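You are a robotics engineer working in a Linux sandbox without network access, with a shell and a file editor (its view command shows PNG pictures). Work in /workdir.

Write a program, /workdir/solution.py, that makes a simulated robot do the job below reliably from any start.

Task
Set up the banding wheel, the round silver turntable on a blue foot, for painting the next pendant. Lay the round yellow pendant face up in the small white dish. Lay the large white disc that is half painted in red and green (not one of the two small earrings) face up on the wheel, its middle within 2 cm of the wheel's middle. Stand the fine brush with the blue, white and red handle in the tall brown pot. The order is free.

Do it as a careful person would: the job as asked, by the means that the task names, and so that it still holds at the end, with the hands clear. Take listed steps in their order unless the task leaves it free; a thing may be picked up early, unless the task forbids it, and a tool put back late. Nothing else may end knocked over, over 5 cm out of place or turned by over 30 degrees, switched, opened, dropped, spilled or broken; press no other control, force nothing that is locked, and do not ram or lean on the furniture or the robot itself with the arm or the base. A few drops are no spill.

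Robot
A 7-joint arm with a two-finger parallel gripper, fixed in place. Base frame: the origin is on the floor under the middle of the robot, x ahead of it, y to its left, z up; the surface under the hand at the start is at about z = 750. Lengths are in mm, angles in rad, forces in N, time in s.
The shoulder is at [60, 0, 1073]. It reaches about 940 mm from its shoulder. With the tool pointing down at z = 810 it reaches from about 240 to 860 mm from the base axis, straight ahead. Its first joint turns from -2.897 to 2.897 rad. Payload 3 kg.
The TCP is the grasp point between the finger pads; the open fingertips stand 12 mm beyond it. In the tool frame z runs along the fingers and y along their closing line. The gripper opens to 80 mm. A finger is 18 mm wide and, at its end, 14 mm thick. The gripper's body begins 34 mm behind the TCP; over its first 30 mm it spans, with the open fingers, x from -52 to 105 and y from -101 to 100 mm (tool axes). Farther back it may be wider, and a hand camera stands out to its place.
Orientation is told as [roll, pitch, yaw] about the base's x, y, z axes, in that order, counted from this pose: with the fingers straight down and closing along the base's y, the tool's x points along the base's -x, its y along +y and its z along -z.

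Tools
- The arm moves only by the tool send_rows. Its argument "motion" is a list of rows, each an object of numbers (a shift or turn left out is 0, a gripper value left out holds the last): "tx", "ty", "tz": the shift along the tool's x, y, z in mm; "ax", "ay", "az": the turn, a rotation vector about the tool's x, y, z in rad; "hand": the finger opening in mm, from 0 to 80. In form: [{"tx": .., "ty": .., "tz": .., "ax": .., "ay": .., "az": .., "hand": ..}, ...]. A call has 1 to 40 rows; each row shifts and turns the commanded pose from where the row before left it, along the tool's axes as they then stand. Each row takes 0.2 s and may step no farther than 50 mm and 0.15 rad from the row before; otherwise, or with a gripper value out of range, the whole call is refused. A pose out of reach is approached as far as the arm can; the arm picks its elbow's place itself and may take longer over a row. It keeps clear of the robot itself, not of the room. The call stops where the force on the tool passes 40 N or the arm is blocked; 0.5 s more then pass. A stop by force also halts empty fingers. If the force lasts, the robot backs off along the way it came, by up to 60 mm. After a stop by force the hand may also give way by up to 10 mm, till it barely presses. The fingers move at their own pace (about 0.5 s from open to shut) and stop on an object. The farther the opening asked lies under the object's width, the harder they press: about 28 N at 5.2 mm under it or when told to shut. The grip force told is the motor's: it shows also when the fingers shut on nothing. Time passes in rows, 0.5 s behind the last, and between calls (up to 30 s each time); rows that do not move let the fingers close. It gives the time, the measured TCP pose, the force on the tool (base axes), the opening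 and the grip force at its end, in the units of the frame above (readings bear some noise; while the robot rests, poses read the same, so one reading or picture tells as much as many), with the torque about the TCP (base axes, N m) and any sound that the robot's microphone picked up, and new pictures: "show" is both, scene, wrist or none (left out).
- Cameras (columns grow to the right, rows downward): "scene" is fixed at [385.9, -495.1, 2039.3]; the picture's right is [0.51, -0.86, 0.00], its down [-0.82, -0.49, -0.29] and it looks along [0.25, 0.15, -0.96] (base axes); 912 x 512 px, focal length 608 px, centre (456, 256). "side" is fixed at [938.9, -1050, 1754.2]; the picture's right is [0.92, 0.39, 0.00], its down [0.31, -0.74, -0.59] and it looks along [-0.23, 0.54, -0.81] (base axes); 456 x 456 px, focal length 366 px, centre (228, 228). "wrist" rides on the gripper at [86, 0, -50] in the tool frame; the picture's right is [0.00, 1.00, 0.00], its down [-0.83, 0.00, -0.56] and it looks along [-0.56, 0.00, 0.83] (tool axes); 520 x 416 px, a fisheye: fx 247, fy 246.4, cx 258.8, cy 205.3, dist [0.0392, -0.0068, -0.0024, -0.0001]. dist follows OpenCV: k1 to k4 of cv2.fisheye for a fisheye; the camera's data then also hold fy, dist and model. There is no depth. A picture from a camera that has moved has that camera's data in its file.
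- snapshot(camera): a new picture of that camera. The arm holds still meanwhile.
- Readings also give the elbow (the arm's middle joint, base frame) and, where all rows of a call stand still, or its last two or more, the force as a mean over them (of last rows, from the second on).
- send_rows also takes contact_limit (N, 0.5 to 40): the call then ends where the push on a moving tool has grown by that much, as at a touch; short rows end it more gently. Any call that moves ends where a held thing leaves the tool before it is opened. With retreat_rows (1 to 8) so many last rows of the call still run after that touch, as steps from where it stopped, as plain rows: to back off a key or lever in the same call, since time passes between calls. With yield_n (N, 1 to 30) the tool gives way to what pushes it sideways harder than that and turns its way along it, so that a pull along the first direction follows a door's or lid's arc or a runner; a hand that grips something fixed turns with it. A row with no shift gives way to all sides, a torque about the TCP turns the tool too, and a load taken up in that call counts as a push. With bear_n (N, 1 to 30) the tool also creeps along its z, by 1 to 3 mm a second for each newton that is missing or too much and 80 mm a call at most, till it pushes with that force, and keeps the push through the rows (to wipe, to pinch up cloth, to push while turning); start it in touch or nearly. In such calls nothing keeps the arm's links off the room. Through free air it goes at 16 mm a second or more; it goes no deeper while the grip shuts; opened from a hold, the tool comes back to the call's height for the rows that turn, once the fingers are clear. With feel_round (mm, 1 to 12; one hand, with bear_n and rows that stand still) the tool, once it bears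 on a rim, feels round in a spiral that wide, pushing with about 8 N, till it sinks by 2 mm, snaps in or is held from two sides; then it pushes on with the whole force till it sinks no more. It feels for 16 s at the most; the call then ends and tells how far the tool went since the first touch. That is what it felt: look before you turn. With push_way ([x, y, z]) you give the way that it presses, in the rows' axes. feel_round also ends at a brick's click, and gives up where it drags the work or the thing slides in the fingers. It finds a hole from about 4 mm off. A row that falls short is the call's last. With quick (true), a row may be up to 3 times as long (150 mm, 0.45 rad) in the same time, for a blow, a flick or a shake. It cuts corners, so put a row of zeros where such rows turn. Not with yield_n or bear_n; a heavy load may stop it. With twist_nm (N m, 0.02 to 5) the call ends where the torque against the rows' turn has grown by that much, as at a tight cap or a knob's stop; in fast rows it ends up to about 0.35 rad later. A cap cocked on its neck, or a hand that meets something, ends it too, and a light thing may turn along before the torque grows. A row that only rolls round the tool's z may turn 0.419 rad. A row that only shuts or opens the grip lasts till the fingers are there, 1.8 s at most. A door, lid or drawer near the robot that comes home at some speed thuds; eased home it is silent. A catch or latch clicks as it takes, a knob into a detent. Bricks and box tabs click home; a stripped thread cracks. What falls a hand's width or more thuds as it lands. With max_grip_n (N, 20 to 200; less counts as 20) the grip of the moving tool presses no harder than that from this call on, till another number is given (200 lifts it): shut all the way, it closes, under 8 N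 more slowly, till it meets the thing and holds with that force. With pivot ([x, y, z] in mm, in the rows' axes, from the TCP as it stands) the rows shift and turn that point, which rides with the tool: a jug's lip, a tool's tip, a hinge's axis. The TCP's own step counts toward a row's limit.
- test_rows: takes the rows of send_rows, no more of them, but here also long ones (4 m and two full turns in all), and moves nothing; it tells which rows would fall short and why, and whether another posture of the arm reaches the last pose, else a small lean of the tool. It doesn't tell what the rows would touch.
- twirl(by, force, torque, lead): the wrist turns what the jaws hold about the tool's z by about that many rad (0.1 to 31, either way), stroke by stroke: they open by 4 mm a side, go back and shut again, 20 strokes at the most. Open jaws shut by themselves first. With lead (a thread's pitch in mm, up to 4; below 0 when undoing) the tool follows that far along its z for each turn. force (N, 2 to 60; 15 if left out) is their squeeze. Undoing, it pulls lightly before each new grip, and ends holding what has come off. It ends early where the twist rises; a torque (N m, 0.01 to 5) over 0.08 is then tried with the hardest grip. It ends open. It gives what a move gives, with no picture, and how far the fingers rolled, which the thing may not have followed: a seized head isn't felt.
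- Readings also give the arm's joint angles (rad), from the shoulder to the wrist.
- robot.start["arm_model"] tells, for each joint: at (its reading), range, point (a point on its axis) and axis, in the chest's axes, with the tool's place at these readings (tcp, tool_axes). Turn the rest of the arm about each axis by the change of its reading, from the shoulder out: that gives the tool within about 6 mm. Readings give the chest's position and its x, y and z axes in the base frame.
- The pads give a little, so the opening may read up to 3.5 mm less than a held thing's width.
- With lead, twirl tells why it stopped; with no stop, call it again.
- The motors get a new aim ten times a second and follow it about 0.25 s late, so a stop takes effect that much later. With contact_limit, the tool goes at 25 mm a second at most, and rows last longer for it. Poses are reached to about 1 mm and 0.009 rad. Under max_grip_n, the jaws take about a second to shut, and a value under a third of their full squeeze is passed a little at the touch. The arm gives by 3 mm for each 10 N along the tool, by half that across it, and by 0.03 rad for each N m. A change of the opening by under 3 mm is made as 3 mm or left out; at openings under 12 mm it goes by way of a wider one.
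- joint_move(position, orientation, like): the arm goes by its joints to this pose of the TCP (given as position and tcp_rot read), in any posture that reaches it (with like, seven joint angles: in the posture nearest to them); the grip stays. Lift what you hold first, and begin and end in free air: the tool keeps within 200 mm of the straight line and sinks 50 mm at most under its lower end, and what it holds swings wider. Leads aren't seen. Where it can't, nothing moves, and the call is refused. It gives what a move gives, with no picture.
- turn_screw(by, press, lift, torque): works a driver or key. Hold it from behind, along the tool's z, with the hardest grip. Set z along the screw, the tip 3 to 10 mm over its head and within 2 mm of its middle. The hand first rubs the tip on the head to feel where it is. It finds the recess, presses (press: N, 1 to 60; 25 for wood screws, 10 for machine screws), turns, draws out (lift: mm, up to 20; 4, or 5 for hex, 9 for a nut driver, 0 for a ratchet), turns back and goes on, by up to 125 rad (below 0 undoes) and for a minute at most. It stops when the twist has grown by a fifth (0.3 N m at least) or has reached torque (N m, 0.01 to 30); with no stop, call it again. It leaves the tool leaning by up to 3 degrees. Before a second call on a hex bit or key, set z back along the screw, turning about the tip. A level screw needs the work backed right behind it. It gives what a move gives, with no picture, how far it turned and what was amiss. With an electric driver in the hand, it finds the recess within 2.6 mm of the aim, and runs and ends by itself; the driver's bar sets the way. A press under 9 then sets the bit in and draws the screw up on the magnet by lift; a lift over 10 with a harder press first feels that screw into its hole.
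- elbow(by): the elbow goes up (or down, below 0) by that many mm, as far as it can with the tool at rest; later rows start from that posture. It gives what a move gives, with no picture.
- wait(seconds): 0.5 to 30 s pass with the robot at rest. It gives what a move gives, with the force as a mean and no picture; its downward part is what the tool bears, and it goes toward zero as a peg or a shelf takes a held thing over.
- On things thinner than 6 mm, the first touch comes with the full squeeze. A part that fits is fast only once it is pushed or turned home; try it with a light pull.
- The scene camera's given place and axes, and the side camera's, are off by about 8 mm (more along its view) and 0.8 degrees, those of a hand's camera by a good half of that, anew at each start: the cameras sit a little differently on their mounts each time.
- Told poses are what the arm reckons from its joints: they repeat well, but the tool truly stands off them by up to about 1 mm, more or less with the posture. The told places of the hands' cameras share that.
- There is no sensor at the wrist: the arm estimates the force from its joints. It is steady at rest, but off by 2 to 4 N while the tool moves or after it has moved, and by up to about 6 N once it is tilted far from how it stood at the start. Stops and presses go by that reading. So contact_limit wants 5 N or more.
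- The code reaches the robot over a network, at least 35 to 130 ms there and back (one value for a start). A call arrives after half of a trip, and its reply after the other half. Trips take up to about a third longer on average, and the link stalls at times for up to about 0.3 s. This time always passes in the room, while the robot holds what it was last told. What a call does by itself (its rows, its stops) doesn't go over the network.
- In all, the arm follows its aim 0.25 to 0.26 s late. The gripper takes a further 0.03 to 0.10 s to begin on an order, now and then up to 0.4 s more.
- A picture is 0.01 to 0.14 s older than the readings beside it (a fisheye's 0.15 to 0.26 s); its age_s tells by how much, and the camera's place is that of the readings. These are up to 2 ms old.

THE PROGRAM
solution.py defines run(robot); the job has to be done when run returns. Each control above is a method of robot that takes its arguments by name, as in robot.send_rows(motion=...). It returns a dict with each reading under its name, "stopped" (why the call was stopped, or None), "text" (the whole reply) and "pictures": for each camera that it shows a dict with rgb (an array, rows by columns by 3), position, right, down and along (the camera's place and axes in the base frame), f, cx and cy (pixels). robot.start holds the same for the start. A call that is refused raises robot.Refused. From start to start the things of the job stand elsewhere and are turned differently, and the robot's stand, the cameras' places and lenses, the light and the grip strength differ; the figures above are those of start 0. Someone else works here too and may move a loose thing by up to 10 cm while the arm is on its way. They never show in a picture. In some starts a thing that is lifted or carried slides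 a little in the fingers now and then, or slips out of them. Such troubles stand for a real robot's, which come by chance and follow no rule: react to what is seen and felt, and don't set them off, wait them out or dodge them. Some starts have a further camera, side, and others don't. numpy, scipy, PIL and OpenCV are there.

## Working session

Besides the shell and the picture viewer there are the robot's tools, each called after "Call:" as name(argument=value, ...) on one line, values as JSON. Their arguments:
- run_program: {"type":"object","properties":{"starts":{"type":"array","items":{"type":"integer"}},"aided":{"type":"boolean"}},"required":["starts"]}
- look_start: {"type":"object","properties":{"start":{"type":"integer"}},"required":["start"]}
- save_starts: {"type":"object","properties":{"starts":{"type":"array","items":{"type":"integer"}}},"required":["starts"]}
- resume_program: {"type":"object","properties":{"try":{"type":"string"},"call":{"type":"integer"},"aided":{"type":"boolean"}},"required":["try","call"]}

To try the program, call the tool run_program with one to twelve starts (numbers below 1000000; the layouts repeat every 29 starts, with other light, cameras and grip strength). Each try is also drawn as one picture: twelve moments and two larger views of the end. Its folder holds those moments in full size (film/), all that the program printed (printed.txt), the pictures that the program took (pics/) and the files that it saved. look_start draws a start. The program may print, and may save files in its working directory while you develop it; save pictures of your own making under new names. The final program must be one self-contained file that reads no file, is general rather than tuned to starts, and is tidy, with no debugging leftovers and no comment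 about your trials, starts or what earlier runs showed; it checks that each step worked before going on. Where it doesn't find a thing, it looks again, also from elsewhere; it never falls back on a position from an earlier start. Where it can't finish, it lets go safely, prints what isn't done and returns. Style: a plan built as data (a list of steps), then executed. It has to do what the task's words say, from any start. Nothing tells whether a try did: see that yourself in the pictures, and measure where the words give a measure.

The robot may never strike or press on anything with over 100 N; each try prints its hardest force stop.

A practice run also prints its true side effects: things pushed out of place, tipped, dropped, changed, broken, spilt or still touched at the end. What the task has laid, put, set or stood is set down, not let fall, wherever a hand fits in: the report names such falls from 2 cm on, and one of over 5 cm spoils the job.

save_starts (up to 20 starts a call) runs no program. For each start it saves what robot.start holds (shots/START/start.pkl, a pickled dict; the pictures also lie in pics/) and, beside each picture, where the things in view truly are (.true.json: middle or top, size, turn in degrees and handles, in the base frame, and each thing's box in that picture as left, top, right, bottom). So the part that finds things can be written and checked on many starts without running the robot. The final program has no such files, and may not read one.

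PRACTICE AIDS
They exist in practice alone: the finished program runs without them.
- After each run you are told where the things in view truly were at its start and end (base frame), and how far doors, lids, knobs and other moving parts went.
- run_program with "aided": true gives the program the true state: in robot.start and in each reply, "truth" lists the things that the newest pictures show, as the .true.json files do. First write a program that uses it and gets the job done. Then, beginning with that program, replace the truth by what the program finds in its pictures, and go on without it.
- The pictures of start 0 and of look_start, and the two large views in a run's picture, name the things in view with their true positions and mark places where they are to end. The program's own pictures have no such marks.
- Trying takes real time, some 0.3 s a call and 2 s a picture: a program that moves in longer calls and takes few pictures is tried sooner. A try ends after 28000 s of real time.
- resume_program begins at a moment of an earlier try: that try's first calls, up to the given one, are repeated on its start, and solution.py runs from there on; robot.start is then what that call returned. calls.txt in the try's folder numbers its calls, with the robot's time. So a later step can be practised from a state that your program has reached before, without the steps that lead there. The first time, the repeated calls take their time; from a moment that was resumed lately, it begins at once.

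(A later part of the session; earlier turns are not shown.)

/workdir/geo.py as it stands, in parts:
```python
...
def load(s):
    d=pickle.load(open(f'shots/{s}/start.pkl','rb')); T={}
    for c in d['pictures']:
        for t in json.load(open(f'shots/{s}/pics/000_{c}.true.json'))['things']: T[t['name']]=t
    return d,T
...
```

View /workdir/v/a.png

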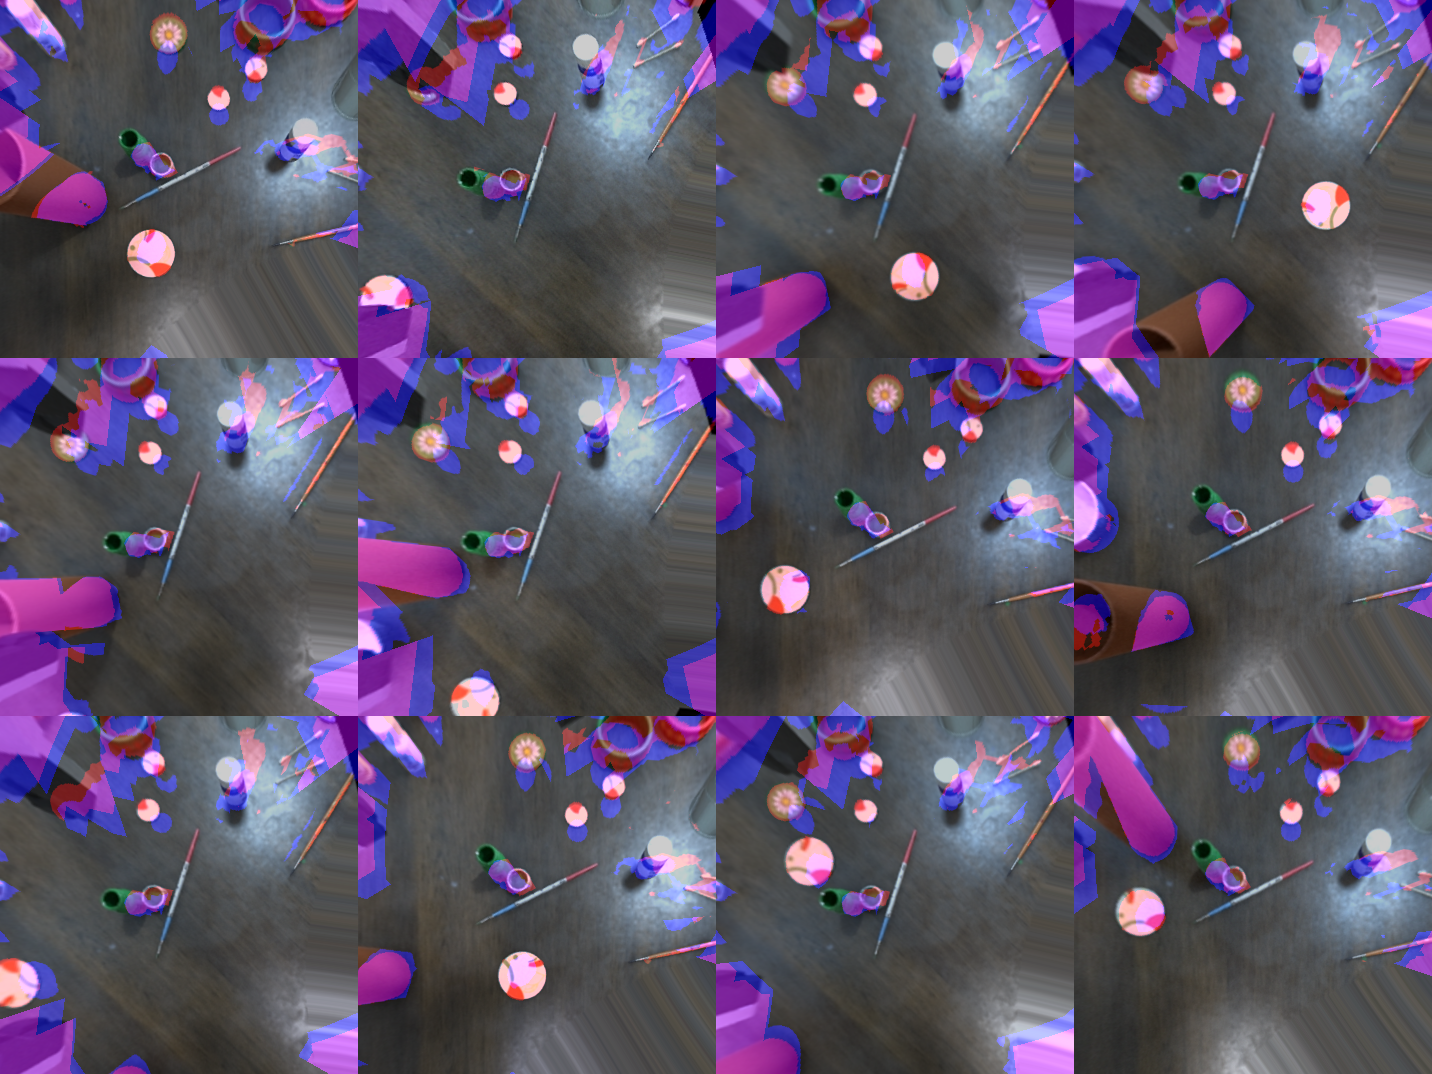

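```bash
cd /workdir; ls; ls runs | tail -30; cat mk.sh; cat src/a_head.py src/c_pose.py src/b_vision.py
```

```text
core.py
ds.py
geo.py
ik.py
lib0.py
mk.sh
mont.py
pics
runs
shots
solution.py
src
start0
t1.py
t2.py
t3.py
t4.py
tab.py
v
003_start0
004_start0
005_start17
006_start6
007_start17
007_start6
008_start0
008_start1
008_start11
008_start12
008_start16
008_start17
008_start2
008_start26
008_start3
008_start5
008_start7
008_start9
cat src/a_head.py src/c_pose.py src/b_vision.py $(ls src/[d-y]_*.py 2>/dev/null) > core.py
"""Sets up the banding wheel for the next pendant.

The yellow pendant goes into the white dish, the half-painted disc onto the middle of the wheel, and the
fine brush, bristles up, into the brown pot. Lengths are in mm, angles in rad, positions in the base frame.
"""
from dataclasses import dataclass
from functools import cached_property
from typing import Callable

import cv2
import numpy as np
from scipy.optimize import least_squares
from scipy.spatial.transform import Rotation

TABLE = 750.0
SHOULDER = np.array([60.0, 0.0, 1073.0])
UP = np.array([0.0, 0.0, 1.0])


# ---------------------------------------------------------------------------------------------- geometry

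def heading(angle):
    """Level unit vector(s) at that angle from the base's x."""
    angle = np.asarray(angle, float)
    return np.stack([np.cos(angle), np.sin(angle), np.zeros_like(angle)], -1)


def angle_of(vector):
    return float(np.arctan2(vector[1], vector[0]))


def wrap(angle, low=-np.pi):
    return (angle - low) % (2 * np.pi) + low


def at_height(point, z):
    return np.array([point[0], point[1], z], float)


def apart(a, b):
    """Level distance between two points."""
    return float(np.hypot(a[0] - b[0], a[1] - b[1]))


def bearing(point):
    """Direction of a point as seen from the shoulder."""
    return angle_of(point - SHOULDER)


@dataclass(frozen=True)
class Pose:
    """A pose of the tool. At yaw 0 the camera is on the robot's side of the hand; tilt above 0 raises it."""
    point: np.ndarray
    yaw: float
    tilt: float = 0.0
    roll: float = 0.0

    @cached_property
    def axes(self):
        return Rotation.from_euler("ZYX", [self.yaw, np.pi + self.tilt, self.roll]).as_matrix()

    def to_base(self, points):
        return self.point + np.asarray(points) @ self.axes.T

    def to_tool(self, points):
        return (points - self.point) @ self.axes

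    def shifted(self, shift):
        return Pose(self.point + shift, self.yaw, self.tilt, self.roll)

    def raised_to(self, z):
        return self.shifted(UP * (z - self.point[2]))

    @staticmethod
    def from_axes(point, axes):
        yaw, tilt, roll = Rotation.from_matrix(np.diag([-1.0, 1.0, -1.0]) @ axes).as_euler("ZYX")
        return Pose(np.array(point, float), -yaw, tilt, roll)


# ----------------------------------------------------------------------------------------------- pictures

class View:
    """A picture with its camera. A wrist picture also knows the tool, which hides part of it."""

    def __init__(self, picture, tool=None, opening=80.0, mount_error=np.zeros(6)):
        self.picture, self.tool, self.opening = picture, tool, opening
        self.origin = np.array(picture["position"], float)
        self.axes = np.array([picture["right"], picture["down"], picture["along"]], float).T
        if tool is not None:
            self.origin = self.origin + tool.axes @ mount_error[:3]
            self.axes = Rotation.from_rotvec(tool.axes @ mount_error[3:]).as_matrix() @ self.axes
        self.focus = np.array([picture["f"], picture.get("fy", picture["f"])])
        self.centre = np.array([picture["cx"], picture["cy"]])
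        self.fisheye = picture.get("model") == "fisheye"

    @cached_property
    def rgb(self):
        """The picture with its colour cast taken out and its middling grey at 100."""
        rgb = self.picture["rgb"].astype(np.float32)
        plain = rgb[::4, ::4].reshape(-1, 3)
        return rgb * (100 / np.median(plain[plain.sum(1) > 45], 0))

    def bend(self, angle):
        return angle * np.polyval([*self.picture["dist"][::-1], 1.0], angle ** 2)

    def project(self, points):
        local = (points - self.origin) @ self.axes
        across, depth = local[..., :2], local[..., 2:]
        if not self.fisheye:
            return self.centre + self.focus * across / np.maximum(depth, 1.0)
        off = np.linalg.norm(across, axis=-1, keepdims=True) + 1e-9
        return self.centre + self.focus * self.bend(np.minimum(np.arctan2(off, depth), 1.5)) * across / off

    def on_level(self, pixels, z):
        """Where the rays through these pixels meet the level z."""
        across = (pixels - self.centre) / self.focus
        if self.fisheye:
            off = np.linalg.norm(across, axis=-1, keepdims=True) + 1e-9
            angles = np.linspace(0, 1.4, 300)
            across = across / off * np.tan(np.interp(off, self.bend(angles), angles))
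        rays = across @ self.axes[:, :2].T + self.axes[:, 2]
        return self.origin + rays * (z - self.origin[2]) / rays[..., 2:]

    def sample(self, points, image=None):
        pixels = self.project(points).astype(np.float32)
        grid = pixels.reshape(-1, pixels.shape[-2], 2)
        values = cv2.remap(self.rgb if image is None else image, grid, None, cv2.INTER_LINEAR,
                           borderMode=cv2.BORDER_REPLICATE)
        return values.reshape(points.shape[:-1] + values.shape[2:])

    def sees(self, points):
        """Which points lie in the picture and are not hidden by the hand."""
        pixels = self.project(points)
        seen = ((pixels > 2) & (pixels < np.array(self.picture["rgb"].shape[1::-1]) - 3)).all(-1)
        if self.tool is None:
            return seen
        seen &= np.linalg.norm((pixels - self.centre) / self.focus, axis=-1) < 1.08
        eye = self.tool.to_tool(self.origin)
        rays = self.tool.to_tool(points) - eye
        for x in (10.0, -10.0):
            crossing = eye + rays * (x - eye[0]) / np.minimum(rays[..., :1], -1e-3)
            y, z = np.abs(crossing[..., 1]), crossing[..., 2]
            seen &= ~((z < 15) & (y > self.opening / 2 - 2) & (y < self.opening / 2 + 32) | (z < -22))
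        return seen


def level_grid(centre, half, step):
    """A square of points on the level of centre, indexed [x, y]."""
    offsets = np.arange(-half, half + step / 2, step)
    return centre + np.stack([*np.meshgrid(offsets, offsets, indexing="ij"), np.zeros((len(offsets),) * 2)], -1)


def tint(rgb, strong, weak):
    """By what share the weakest of the strong channels stands over the strongest of the weak ones."""
    return (rgb[..., strong].min(-1) - rgb[..., weak].max(-1)) / (rgb.max(-1) + 25)


def red(rgb):
    return tint(rgb, [0], [1, 2])


def green(rgb):
    return tint(rgb, [1], [0, 2])


def blue(rgb):
    return tint(rgb, [2], [0])


def yellow(rgb):
    return tint(rgb, [0, 1], [2])


def light(rgb):
    return 0.5 * np.log((rgb.max(-1) + 25) / 125)


def colourful(rgb):
    return (rgb.max(-1) - rgb.min(-1)) / (rgb.max(-1) + 25)


# ------------------------------------------------------------------------------------------- round things

@dataclass(frozen=True)
class Round:
    """A round thing: its size, what sets it off against its ground, and a test of the colours on its top."""
    name: str
    radius: float
    height: float
    stands_out: Callable
    looks_right: Callable
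    wall: float = 0.0
    foot_radius: float = 0.0


def is_wheel(rgb, ring):
    return np.mean((colourful(rgb[ring > 0.5]) < 0.35) & (light(rgb[ring > 0.5]) > 0)) > 0.6


def is_dish(rgb, ring):
    wall = rgb[ring > 0.75]
    return np.mean((colourful(wall) < 0.3) & (light(wall) > 0.08)) > 0.6


def is_pot(rgb, ring):
    wall = rgb[ring > 0.8]
    return (np.median(red(wall)) > 0.17 and np.median(yellow(wall)) > 0.02
            and np.percentile(light(rgb), 15) < -0.1)


def is_pendant(rgb, ring):
    return np.mean((yellow(rgb) > 0.38) & (np.abs(tint(rgb, [0], [1])) < 0.25)) > 0.7


def is_disc(rgb, ring):
    white = np.median(rgb.reshape(-1, 3), 0)
    paint = rgb * (200 / white)
    return (0.04 < np.mean(red(paint) > 0.2) < 0.3 and 0.015 < np.mean(green(paint) > 0.05) < 0.3
            and colourful(white) < 0.3 and light(white) > 0.1)


WHEEL = Round("banding wheel", 75.0, 54.0, light, is_wheel)
DISH = Round("white dish", 44.0, 26.0, light, is_dish)
POT = Round("brown pot", 36.0, 95.0, red, is_pot, wall=95.0, foot_radius=33.0)
PENDANT = Round("yellow pendant", 28.0, 3.0, yellow, is_pendant)
DISC = Round("half-painted disc", 33.0, 3.0, light, is_disc)
AROUND = heading(np.linspace(0, 2 * np.pi, 72, endpoint=False))


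@dataclass
class Sighting:
    """Where a thing was seen: the middle of its top (or of the brush), and how well the picture fitted."""
    centre: np.ndarray
    quality: float
    edge: np.ndarray = None
    along: np.ndarray = None


def outline(view, thing, centre):
    """The thing's silhouette, drawn on the level of its top: one point for each direction AROUND."""
    rim = centre + thing.radius * AROUND
    if not thing.wall:
        return rim
    drop = view.origin[2] - centre[2]
    foot = centre - thing.wall * UP + thing.foot_radius * AROUND
    foot = view.origin + (foot - view.origin) * drop / (drop + thing.wall)
    return np.where((((foot - rim) * AROUND).sum(1) > 0)[:, None], foot, rim)


def fit_round(view, thing, centre):
    """Fits the thing's silhouette to the edges in the picture, starting from centre."""
    blur = max(1.0, np.linalg.norm(centre - view.origin) / view.focus[0])
    swell = 0.0
    for reach in (8.0, 5.0, 3.0):
        offsets = np.arange(-reach - 2 * blur, reach + 2 * blur, blur / 3)
        line = outline(view, thing, centre)
        points = line[:, None] + AROUND[:, None] * (offsets + swell)[:, None]
        profile = cv2.GaussianBlur(thing.stands_out(view.sample(points)), (7, 1), 1.2)
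        fall = profile[:, :-6] - profile[:, 6:]
        place = offsets[3:-3][fall.argmax(1)] + swell
        seen = view.sees(points[:, [0, -1]]).all(1)
        sharp = seen & (fall.max(1) > 0.05)
        if sharp.sum() < 20:
            return None
        model = np.c_[AROUND[:, :2], np.ones(len(AROUND))]
        shift = least_squares(lambda s: [*(model[sharp] @ s - place[sharp]), *[0.15 * s[2]] * 20],
                              [0, 0, swell], loss="cauchy", f_scale=0.6 * blur).x
        centre, swell = centre + [shift[0], shift[1], 0], shift[2]
    fits = sharp & (np.abs(model @ shift - place) < 0.5 + 0.7 * blur)
    rings = np.sqrt(np.linspace(0.02, 0.85, 14))
    top = centre + AROUND[:, None] * (rings * (thing.radius + swell))[:, None]
    top_seen = view.sees(top)
    if (abs(swell) > 0.09 * thing.radius + 0.5 * blur or fits.sum() < max(26, 0.6 * seen.sum())
            or not thing.looks_right(view.sample(top)[top_seen], np.broadcast_to(rings, top.shape[:2])[top_seen])):
        return None
    quality = fits.mean() - abs(swell) / thing.radius
    return Sighting(centre, quality, edge=view.project((line + AROUND * place[:, None])[fits]))


def find_round(view, thing, around, half):
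    """All sightings of the thing within half of around, which lies on the level of its top; the best first."""
    step = 2.0 if half < 250 else 3.0
    grid = level_grid(around, half + thing.radius, step)
    score = cv2.GaussianBlur(thing.stands_out(view.sample(grid)), (0, 0), 0.7)
    score[~view.sees(grid)] = np.nan
    pad = int(thing.radius / step) + 6
    score = np.pad(score, pad, constant_values=np.nan)

    def shifted(offset):
        i, j = pad + np.rint(offset[:2] / step).astype(int)
        return score[i:i + grid.shape[0], j:j + grid.shape[1]]

    gap = 3 + 0.04 * thing.radius
    votes = sum(np.nan_to_num(np.clip(shifted(way * (thing.radius - gap)) - shifted(way * (thing.radius + gap)),
                                      -0.05, 0.12)) for way in AROUND[::2]) / (36 * 0.12)
    votes = cv2.GaussianBlur(votes, (0, 0), 1.0)
    found = []
    for _ in range(12):
        peak = np.unravel_index(votes.argmax(), votes.shape)
        if votes[peak] < 0.25:
            break
        found.append(fit_round(view, thing, grid[peak]))
        votes[np.linalg.norm(grid - grid[peak], axis=-1) < 0.7 * thing.radius] = 0
    return sorted(filter(None, found), key=lambda sighting: -sighting.quality)


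def fit_mount(views, edges, centre):
    """The wrist camera's mounting error that makes the wheel's edge one and the same circle in all views."""
    def misfit(unknown):
        middle = centre + [*unknown[6:], 0]
        off = [np.linalg.norm(View(view.picture, view.tool, mount_error=unknown[:6]).on_level(edge, centre[2])
                              - middle, axis=1) - WHEEL.radius for view, edge in zip(views, edges)]
        return np.concatenate([*off, unknown[:3] / 10, unknown[3:6] / 0.01])

    fit = least_squares(misfit, np.zeros(8), loss="soft_l1", x_scale=[1, 1, 1, 0.01, 0.01, 0.01, 1, 1])
    return fit.x[:6], centre + [*fit.x[6:], 0], float(np.sqrt(np.mean(fit.fun[:-6] ** 2)))
```

```bash
cd /workdir; cat src/d_brush.py src/e_clutter.py; cat lib0.py; cat ds.py t1.py t2.py t4.py; cat ik.py
```

```text
# ---------------------------------------------------------------------------------------------- the brush

@dataclass(frozen=True)
class Rod:
    """The brush. Places on it are counted from its middle toward the bristles."""
    name: str = "fine brush"
    half_length: float = 95.0
    radius: float = 2.5
    height: float = 2.5


BRUSH = Rod()
RED_BAND, WHITE_BAND, BLUE_BAND = (red, -95, -47), (light, -47, 32), (blue, 32, 67)


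def band_ridge(view, band, centre, along):
    """Follows a band of the brush: how well it shows, how far it lies to the left, and at which place."""
    colour, first, last = band
    places, across = np.arange(first + 3, last - 2, 1.0), np.arange(-12, 12.1, 0.5)
    points = centre + places[:, None, None] * along + across[:, None] * np.cross(UP, along)
    seen = view.sees(points[:, 24])
    if seen.sum() < 12:
        return None
    profile = np.median(colour(view.sample(points))[seen], 0)
    profile = np.convolve(profile, np.hanning(9) / 4, "same")
    ridge = profile[14:-14] - np.maximum(profile[4:-24], profile[24:-4])
    return ridge.max(), across[14:-14][ridge.argmax()], places[seen].mean()


def fit_brush(view, centre, along):
    """Fits the brush's line to its red and blue bands, and its place on that line to their ends."""
    for _ in range(3):
        ridges = [band_ridge(view, band, centre, along) for band in (RED_BAND, BLUE_BAND)]
        if None in ridges:
            return None
        slope, side = np.polyfit([ridge[2] for ridge in ridges], [ridge[1] for ridge in ridges], 1)
        centre, along = centre + side * np.cross(UP, along), heading(angle_of(along) + slope)
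        places = np.arange(-125, 100, 0.5)
        line = view.sample(centre + places[:, None] * along)
        shifts, match = np.arange(-20, 20, 0.5), 0
        for colour, first, last in (RED_BAND, BLUE_BAND):
            total = np.cumsum(colour(line))
            for end, sign in ((first, 1), (last, -1)):
                before, at, after = (np.interp(end + shifts + step, places, total) for step in (-8, 0, 8))
                match = match + sign * (after - 2 * at + before)
        centre = centre + shifts[match.argmax()] * along
    quality = min(ridge[0] for ridge in ridges)
    return Sighting(centre, quality, along=along) if quality > 0.045 else None


def find_brush(view, around, half):
    """All sightings of the lying brush within half of around; the best first."""
    step = 1.5 if half < 250 else 2.0
    grid = level_grid(around, half + BRUSH.half_length, step)
    rgb, seen = view.sample(grid), view.sees(grid)
    wide = cv2.getStructuringElement(cv2.MORPH_ELLIPSE, (7, 7))
    thin = {colour: seen * np.minimum(cv2.morphologyEx(cv2.GaussianBlur(colour(rgb), (0, 0), 0.7),
                                                       cv2.MORPH_TOPHAT, wide), 0.15)
            for colour in (red, light, blue)}
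    seeds = np.argwhere((thin[blue] > 0.04) & (thin[blue] == cv2.dilate(thin[blue], np.ones((2, 2)))))
    seeds = seeds[np.argsort(-thin[blue][tuple(seeds.T)])[:2500]]
    if not len(seeds):
        return []
    ways = heading(np.radians(np.arange(0, 360, 1.5)))
    seed_place = np.mean(BLUE_BAND[1:])

    def strength(colour, first, last):
        total = 0
        for place in np.linspace(first + 4, last - 4, 6):
            cells = (seeds[:, None] + ways[:, :2] * (place - seed_place) / step).astype(np.float32)
            total = total + cv2.remap(thin[colour], cells[..., 1], cells[..., 0], cv2.INTER_LINEAR)
        return total / 6

    score = np.minimum(strength(*RED_BAND), strength(*BLUE_BAND)) * (0.1 + strength(*WHITE_BAND))
    found = []
    for _ in range(4):
        seed, way = np.unravel_index(score.argmax(), score.shape)
        found.append(fit_brush(view, grid[tuple(seeds[seed])] - seed_place * ways[way], ways[way]))
        score[np.linalg.norm(seeds - seeds[seed], axis=1) * step < 30] = 0
    return sorted(filter(None, found), key=lambda sighting: -sighting.quality)


def brush_lies_there(view, brush):
    """Whether the bands that a close view shows lie where they were."""
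    ridges = [band_ridge(view, band, brush.centre, brush.along) for band in (RED_BAND, WHITE_BAND, BLUE_BAND)]
    return any(ridge and ridge[0] > 0.08 and abs(ridge[1]) < 3.5 for ridge in ridges)


# ------------------------------------------------------------------------------------------------ clutter

class Clutter:
    """Where something stands on the table: at the points through which no view sees bare table."""

    def __init__(self, views, without):
        self.views = views
        self.masks = [self.covered(view, without) for view in views]

    @staticmethod
    def covered(view, without):
        rgb = cv2.GaussianBlur(view.rgb, (0, 0), 1.0)
        r, g, b = np.moveaxis(rgb, -1, 0) / (rgb.max(-1) + 25)
        crack = cv2.morphologyEx(light(rgb), cv2.MORPH_BLACKHAT, np.ones((13, 13)))
        mask = (np.abs(g - (r + b) / 2) > 0.06) | (np.abs(r - b) > 0.3) | (light(rgb) > 0.2) | (crack > 0.17)
        mask = cv2.morphologyEx(mask.astype(np.uint8), cv2.MORPH_CLOSE, np.ones((5, 5)))
        cv2.fillConvexPoly(mask, cv2.convexHull(np.rint(view.project(without)).astype(np.int32)), 0)
        return mask.astype(np.float32)

    def at(self, points):
        """1 where a point is taken or was not seen, 0 where it is free."""
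        return np.min([np.where(view.sees(points), view.sample(points, mask), 1.0)
                       for view, mask in zip(self.views, self.masks)], 0)


import numpy as np, pickle, math
from scipy.spatial.transform import Rotation as Rot
R0=np.diag([-1.,1.,-1.])
def pose_of(r): return np.array(r['position'],float), Rot.from_euler('xyz',r['tcp_rot']).as_matrix()@R0
def down(yaw,tilt=0,roll=0): return Rot.from_euler('z',yaw).as_matrix()@R0@Rot.from_euler('y',tilt).as_matrix()@Rot.from_euler('x',roll).as_matrix()
class A:
    def __init__(s,robot): s.r=robot; s.last=robot.start; s.log=[]; s.truth={}; s.note(robot.start)
    def note(s,r):
        s.last=r
        t=r.get('truth')
        if t:
            for x in (t['things'] if isinstance(t,dict) and 'things' in t else t): 
                if isinstance(x,dict): s.truth[x['name']]=x
        if r.get('pictures'): s.log.append(r)
        return r
    def rows(s,p,R,step=40,astep=0.12,hand=None):
        p0,Ra=pose_of(s.last); p=np.array(p,float)
        rv=Rot.from_matrix(Ra.T@R).as_rotvec()
        n=max(1,int(np.ceil(max(np.linalg.norm(p-p0)/step,np.linalg.norm(rv)/astep))))
        out=[];Rc=Ra
        for i in range(n):
            d=Rc.T@(p-p0)/n; a=rv/n
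            row=dict(tx=d[0],ty=d[1],tz=d[2],ax=a[0],ay=a[1],az=a[2]); row={k:float(v) for k,v in row.items()}
            if hand is not None: row['hand']=hand
            out.append(row); Rc=Rc@Rot.from_rotvec(a).as_matrix()
        return out
    def go(s,p,R,step=40,astep=0.12,hand=None,**kw):
        r=s.note(s.r.send_rows(motion=s.rows(p,R,step,astep,hand),**kw))
        q,Q=pose_of(r)
        print('go',np.round(p,1),'err',np.round(q-p,1),np.round(Rot.from_matrix(R.T@Q).as_rotvec(),4),r['stopped'],'F',r['ft_force'],'w',r['width'],r['gripper_force'],'t',r['t'])
        return r
    def hand(s,w,n=1,**kw):
        r=s.note(s.r.send_rows(motion=[{'hand':w}]*n,**kw)); print('hand',w,r['position'],r['stopped'],'F',r['ft_force'],'w',r['width'],r['gripper_force']); return r
    def snap(s,c):
        r=s.r.snapshot(camera=c); s.log.append(r); return r
    def save(s): pickle.dump(s.log,open('log.pkl','wb'))
import pickle,glob,numpy as np,cv2
from geo import *
def sets(pat='runs/008_start*'):
    return {int(d.split('start')[1]):{x['tag']:x for x in pickle.load(open(d+'/data.pkl','rb'))} for d in sorted(glob.glob(pat),key=lambda d:int(d.split('start')[1]))}
def ortho(cam,c,z,half,res=1):
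    g=np.arange(-half,half,res); X,Y=np.meshgrid(c[0]-g,c[1]-g,indexing='ij')
    uv=project(cam,np.dstack([X,Y,np.full(X.shape,z)])).astype('f4')
    return cv2.remap(cam['rgb'][...,::-1],uv[...,0],uv[...,1],1)
from ds import sets
from core import *
import core,time
S=sets()
def V(d,m=np.zeros(6)):
    P=Pose.from_axes(*d['pose']); assert np.allclose(P.axes,d['pose'][1],atol=1e-6)
    return View(d['cam'],P,d['width'],m)
def tr(d,n,z): t=d['truth'][n]; return at_height(t.get('centre',t.get('top')),z)
if __name__=='__main__':
  for s,d in S.items():
    w=tr(d['wheel0'],'banding wheel top',804)
    vs=[V(d[f'wheel{i}']) for i in range(3)]
    f=[find_round(v,WHEEL,w,60) for v in vs]
    if not all(f): print(s,'no wheel',f); continue
    m,c,rms=fit_mount(vs,[x[0].edge for x in f],w)
    out=f'{s} m {np.round(m[:3],1)} {np.round(m[3:]*1000)} rms {rms:.2f} w {np.round(c-w,1)[:2]}'
    for tag,th,n,z in (('wheel1',PENDANT,'yellow pendant',807),('dish',DISH,'mixing dish',776),('pot',POT,'brush pot',845),('disc',DISC,'half-painted pendant',753),('disc_low',DISC,'half-painted pendant',753)):
        v=V(d[tag],m);t=tr(d[tag],n,z); g=find_round(v,th,t+[20,-30,0],130)
        out+=f' | {len(g)} '+(f'{np.round(g[0].centre-t,1)[:2]} {np.mean(np.linalg.norm(v.on_level(g[0].edge,z)-g[0].centre,axis=1))-th.radius:.1f} q{g[0].quality:.2f}' if g else '')
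    print(out)
from t1 import *
from mont import mont
M={}
for s,d in S.items():
    w=tr(d['wheel0'],'banding wheel top',804)
    vs=[V(d[f'wheel{i}']) for i in range(3)]
    M[s]=fit_mount(vs,[find_round(v,WHEEL,w,60)[0].edge for v in vs],w)[0]
if __name__=='__main__':
    ims=[];acc=[]
    for s,d in S.items():
        t=d['brush1']['truth']['fine paint brush'];a=np.radians(t['yaw']);u=heading(a);n=heading(a+np.pi/2)
        P=at_height(t['centre'],753)+np.arange(-110,110,.2)[None,:,None]*u+np.arange(-8,8,.2)[:,None,None]*n
        ims.append(V(d['brush1'],M[s]).sample(P)[...,::-1].clip(0,255).astype('u1'))
    im=np.vstack(ims[:7])
    for x in range(-100,101,10): cv2.line(im,((x+110)*5,0),((x+110)*5,12),(0,255,255)); cv2.putText(im,str(x),((x+110)*5,24),0,.4,(0,255,255))
    cv2.imwrite('v/a.png',im)
from t2 import *
from geo import load
def err(g,t):
    if not g: return 'none'
    u=heading(np.radians(t['yaw']));e=g[0].centre-at_height(t['centre'],752.5)
    return f"{e@u:.1f},{e@np.cross(UP,u):.1f},{np.degrees(wrap(angle_of(g[0].along)-np.radians(t['yaw']))):.1f} q{g[0].quality:.2f} "+str([f'{apart(x.centre,t["centre"]):.0f} q{x.quality:.2f}' for x in g[1:] if apart(x.centre,g[0].centre)>10] or '')
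ims=[]
for s,d in S.items():
    t=d['brush1']['truth']['fine paint brush'];c=at_height(t['centre'],752.5)
    vs=[V(d[f'brush{i}'],M[s]) for i in range(3)]
    print(s,' | '.join(err(find_brush(v,c+[20,20,0],130),t) for v in vs))
    b=find_brush(vs[1],c,130)[0]
    wo=np.array([b.centre+a*b.along+k*np.cross(UP,b.along) for a in(-99,99) for k in(-6,6)])
    C=Clutter(vs,wo); G=level_grid(at_height(c,752),250,1.4)
    im=vs[1].sample(G)[...,::-1].clip(0,255)*.8
    im[...,2]+=C.at(G)*90; im[...,0]+=C.at(G+[0,0,25])*120
    ims.append(im.clip(0,255).astype('u1')[::-1,::-1])
mont(ims,4,'v/a.png')
o=[]
for s in range(40):
    d,T=load(s);t=T['fine paint brush']
    o.append(f'{s}: '+err(find_brush(View(d['pictures']['scene']),np.array([600,0,752.5]),600),t))
print(' | '.join(o))
import numpy as np,pickle
from scipy.spatial.transform import Rotation as Rot
from lib0 import down
d=pickle.load(open('shots/0/start.pkl','rb'));M=d['arm_model']
at=np.array(M['at']);pt=np.array(M['point']);ax=np.array(M['axis']);ax/=np.linalg.norm(ax,axis=1)[:,None];rg=np.array(M['range'])
def fk(q):
    R=np.eye(3);t=np.zeros(3);P=[];A=[]
    for i in range(7):
        P.append(R@pt[i]+t);A.append(R@ax[i])
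        Q=Rot.from_rotvec(ax[i]*(q[i]-at[i])).as_matrix(); t=R@(pt[i]-Q@pt[i])+t; R=R@Q
    return R@M['tcp']+t+[0,0,1073],R@np.array(M['tool_axes']).T,np.array(P)+[0,0,1073],np.array(A)
def ik(q,p,R,n=30):
    q=q.copy()
    for _ in range(n):
        a,B,P,A=fk(q); e=np.r_[(p-a)/300,Rot.from_matrix(R@B.T).as_rotvec()]
        if np.abs(e).max()<1e-3: break
        J=np.vstack([np.cross(A,a-P).T/300,A.T]); dq=J.T@np.linalg.solve(J@J.T+1e-3*np.eye(6),e)
        q=np.clip(q+dq*min(1,.3/np.abs(dq).max()),rg[:,0]+.03,rg[:,1]-.03)
    return q,np.abs(e).max()
if __name__=='__main__':
  for r in (480,560,650,750,830,880):
    print('r',r)
    for rel in (-120,-105,-90,-75,-60,-30,0,60,90,120,150,180):
        q=np.array([0,.4,0,2,0,.6,0.]);p=np.array([60+r,0,900.]);worst=0
        for f in np.linspace(0,1,8): q,e=ik(q,p,down(np.radians(rel)*f,0))
        for f in np.linspace(0,1,8): q,e=ik(q,p,down(np.radians(rel),np.radians(56)*f)); worst=max(worst,e)
        print('  ',rel,'ok' if worst<.003 else 'NO',np.round(q,1) if worst<.003 else '',end=';')
    print()
```

View /workdir/start0/pics/000_scene.png

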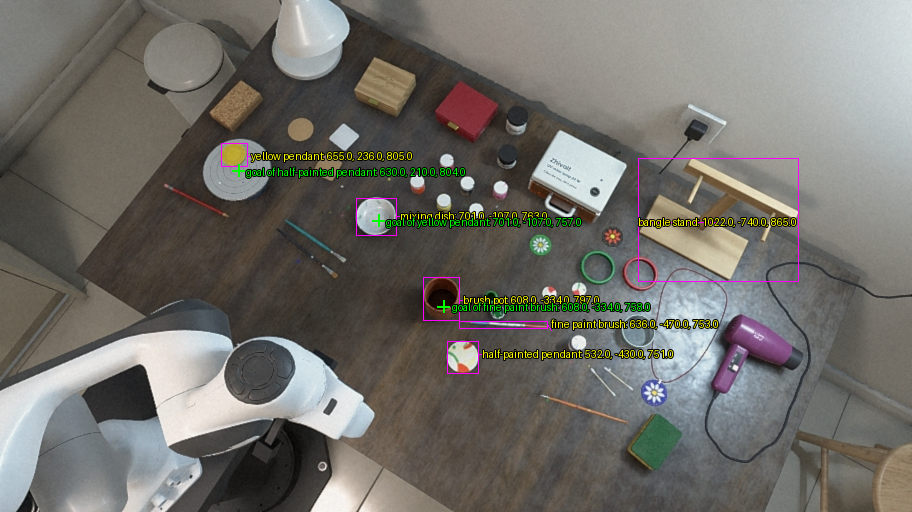

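```bash
cd /workdir; cat geo.py mont.py; python3 -c "
from geo import *
d,T=load(0)
for k,v in T.items(): print(k,{a:b for a,b in v.items() if a not in('name','box')})
print(d['arm_model']); print(d.keys())
"; cat solution.py; nproc
```

```text
import numpy as np,cv2,pickle,json
def project(cam,P):
    P=np.asarray(P,float); d=P-np.asarray(cam['position'])
    x,y,z=d@np.asarray(cam['right']),d@np.asarray(cam['down']),d@np.asarray(cam['along'])
    if cam.get('model')=='fisheye':
        r=np.hypot(x,y)+1e-9; th=np.arctan2(r,z); k=cam['dist']; t2=th*th
        td=th*(1+t2*(k[0]+t2*(k[1]+t2*(k[2]+t2*k[3]))))
        return np.stack([cam['cx']+cam['f']*td*x/r,cam['cy']+cam['fy']*td*y/r],-1)
    return np.stack([cam['cx']+cam['f']*x/z,cam['cy']+cam['f']*y/z],-1)
def ray(cam,uv):
    uv=np.asarray(uv,float); x=(uv[...,0]-cam['cx'])/cam['f']; y=(uv[...,1]-cam['cy'])/cam.get('fy',cam['f'])
    if cam.get('model')=='fisheye':
        td=np.hypot(x,y)+1e-9; th=td.copy(); k=cam['dist']
        for _ in range(10):
            t2=th*th; th=td/(1+t2*(k[0]+t2*(k[1]+t2*(k[2]+t2*k[3]))))
        x,y,z=np.sin(th)*x/td,np.sin(th)*y/td,np.cos(th)
    else: z=np.ones_like(x)
    d=x[...,None]*np.asarray(cam['right'])+y[...,None]*np.asarray(cam['down'])+z[...,None]*np.asarray(cam['along'])
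    return d/np.linalg.norm(d,axis=-1,keepdims=True)
def load(s):
    d=pickle.load(open(f'shots/{s}/start.pkl','rb')); T={}
    for c in d['pictures']:
        for t in json.load(open(f'shots/{s}/pics/000_{c}.true.json'))['things']: T[t['name']]=t
    return d,T
def frame(T):
    w=T['banding wheel top']; a=np.radians(w['yaw']+90); R=np.array([[np.cos(a),-np.sin(a)],[np.sin(a),np.cos(a)]])
    o=np.array(w['top'][:2])-R@[630,210]
    return R,o
import sys,cv2,numpy as np
def mont(ims,cols,out):
    h=max(i.shape[0] for i in ims);w=max(i.shape[1] for i in ims)
    rows=(len(ims)+cols-1)//cols
    M=np.zeros((rows*h,cols*w,3),np.uint8)
    for k,i in enumerate(ims): M[k//cols*h:k//cols*h+i.shape[0],k%cols*w:k%cols*w+i.shape[1]]=i
    cv2.imwrite(out,M)
if __name__=='__main__':
    mont([cv2.imread(f) for f in sys.argv[3:]],int(sys.argv[2]),sys.argv[1])
yellow pendant {'centre': [655.0, 236.0, 805.0], 'size': [56.0, 56.0, 3.0], 'yaw': 12.0, 'tilt': 0, 'foot_top_z': [804.0, 807.0]}
mixing dish {'centre': [701.0, -107.0, 763.0], 'size': [88.0, 86.0, 26.0], 'yaw': 32.0, 'tilt': 0, 'foot_top_z': [750.0, 776.0]}
half-painted pendant {'centre': [532.0, -430.0, 751.0], 'size': [66.0, 66.0, 3.0], 'yaw': 31.0, 'tilt': 0, 'foot_top_z': [750.0, 753.0]}
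banding wheel top {'top': [630.0, 210.0, 804.0], 'size': [104.0, 104.0], 'yaw': -90.0}
fine paint brush {'centre': [636.0, -470.0, 753.0], 'size': [190.0, 5.0, 5.0], 'yaw': 117.0, 'tilt': 0, 'foot_top_z': [750.0, 755.0]}
brush pot {'centre': [608.0, -334.0, 797.0], 'size': [72.0, 72.0, 95.0], 'yaw': 69.0, 'tilt': 0, 'foot_top_z': [750.0, 845.0]}
bangle stand {'centre': [1022.0, -740.0, 865.0], 'size': [220.0, 105.0, 230.0], 'yaw': -90.0, 'tilt': 0, 'foot_top_z': [750.0, 980.0]}
{'at': [-0.41853, -0.53477, -0.34016, 2.45481, -0.18378, 1.20026, -0.64752], 'range': [[-2.86234, 2.86234], [-1.72788, 1.72788], [-2.86234, 2.86234], [0.10472, 3.03687], [-2.86234, 2.86234], [-0.57596, 3.12414], [-3.64774, 2.07694]], 'point': [[60.0, 0.0, 0.0], [60.0, 0.0, 0.0], [-87.2, 65.5, 271.9], [-37.2, 13.1, 311.5], [262.7, -232.6, 248.7], [262.7, -232.6, 248.7], [333.0, -285.8, 141.9]], 'axis': [[0.0, 0.0, 1.0], [0.4065, 0.9137, 0.0], [-0.4657, 0.2072, 0.8604], [0.6455, 0.7446, 0.1701], [0.744, -0.5626, -0.3606], [0.6031, 0.7977, -0.0003], [0.0011, -0.0013, -1.0]], 'slides': [False, False, False, False, False, False, False], 'tcp': [333.1, -285.9, 41.9], 'tool_axes': [[-1.0, -0.0002, -0.0011], [-0.0002, 1.0, -0.0013], [0.0011, -0.0013, -1.0]]}
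dict_keys(['stopped', 'text', 't', 'position', 'tcp_rot', 'ft_force', 'wrist_torque', 'width', 'gripper_force', 'joint angles', 'elbow', 'chest position', 'chest axes', 'pictures', 'arm_model'])
import numpy as np, pickle, math
from scipy.spatial.transform import Rotation as Rot
R0=np.diag([-1.,1.,-1.])
def pose_of(r): return np.array(r['position'],float), Rot.from_euler('xyz',r['tcp_rot']).as_matrix()@R0
def down(yaw,tilt=0,roll=0): return Rot.from_euler('z',yaw).as_matrix()@R0@Rot.from_euler('y',tilt).as_matrix()@Rot.from_euler('x',roll).as_matrix()
class A:
    def __init__(s,robot): s.r=robot; s.last=robot.start; s.log=[]; s.truth={}; s.note(robot.start)
    def note(s,r):
        s.last=r
        t=r.get('truth')
        if t:
            for x in (t['things'] if isinstance(t,dict) and 'things' in t else t): 
                if isinstance(x,dict): s.truth[x['name']]=x
        if r.get('pictures'): s.log.append(r)
        return r
    def rows(s,p,R,step=40,astep=0.12,hand=None):
        p0,Ra=pose_of(s.last); p=np.array(p,float)
        rv=Rot.from_matrix(Ra.T@R).as_rotvec()
        n=max(1,int(np.ceil(max(np.linalg.norm(p-p0)/step,np.linalg.norm(rv)/astep))))
        out=[];Rc=Ra
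        for i in range(n):
            d=Rc.T@(p-p0)/n; a=rv/n
            row=dict(tx=d[0],ty=d[1],tz=d[2],ax=a[0],ay=a[1],az=a[2]); row={k:float(v) for k,v in row.items()}
            if hand is not None: row['hand']=hand
            out.append(row); Rc=Rc@Rot.from_rotvec(a).as_matrix()
        return out
    def go(s,p,R,step=40,astep=0.12,hand=None,**kw):
        r=s.note(s.r.send_rows(motion=s.rows(p,R,step,astep,hand),**kw))
        q,Q=pose_of(r)

        return r
    def hand(s,w,n=1,**kw):
        r=s.note(s.r.send_rows(motion=[{'hand':w}]*n,**kw)); print('hand',w,r['position'],r['stopped'],'F',r['ft_force'],'w',r['width'],r['gripper_force']); return r
    def snap(s,c):
        r=s.r.snapshot(camera=c); s.log.append(r); return r
    def save(s): pickle.dump(s.log,open('log.pkl','wb'))
def run(robot):
    a=A(robot); D=[]
    def shot(tag,p,R):
        a.note(robot.send_rows(motion=a.rows(p,R)+[{}],show='wrist'))
        D.append(dict(tag=tag,cam=a.last['pictures']['wrist'],pose=pose_of(a.last),truth=dict(a.truth),width=a.last['width']))
    def P(n): t=a.truth[n]; return np.array(t.get('centre',t.get('top')),float)
    def over(n,z,back=0):
        p=P(n); az=np.arctan2(p[1],p[0]-60); r=min(np.hypot(p[1],p[0]-60)-back,770)
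        return np.array([60+r*np.cos(az),r*np.sin(az),z]),az
    p,az=over('banding wheel top',930)
    shot('wheel0',p-[0,0,20],down(az-1.3)); shot('wheel1',p+[0,0,20],down(az)); shot('wheel2',p-[0,0,40],down(az+1.4))
    p,az=over('mixing dish',890); shot('dish',p,down(az))
    p,az=over('brush pot',930); shot('pot',p,down(az))
    p,az=over('half-painted pendant',890); shot('disc',p,down(az))
    p,az=over('half-painted pendant',825); shot('disc_low',p,down(az))
    p,az=over('half-painted pendant',900); a.go(p,down(az))
    p,az=over('fine paint brush',900,30); shot('brush0',p,down(az-0.45)); shot('brush1',p+[0,-40,30],down(az+1.2)); shot('brush2',p+[0,40,30],down(az-1.6))
    pickle.dump(D,open('data.pkl','wb'))
2
```

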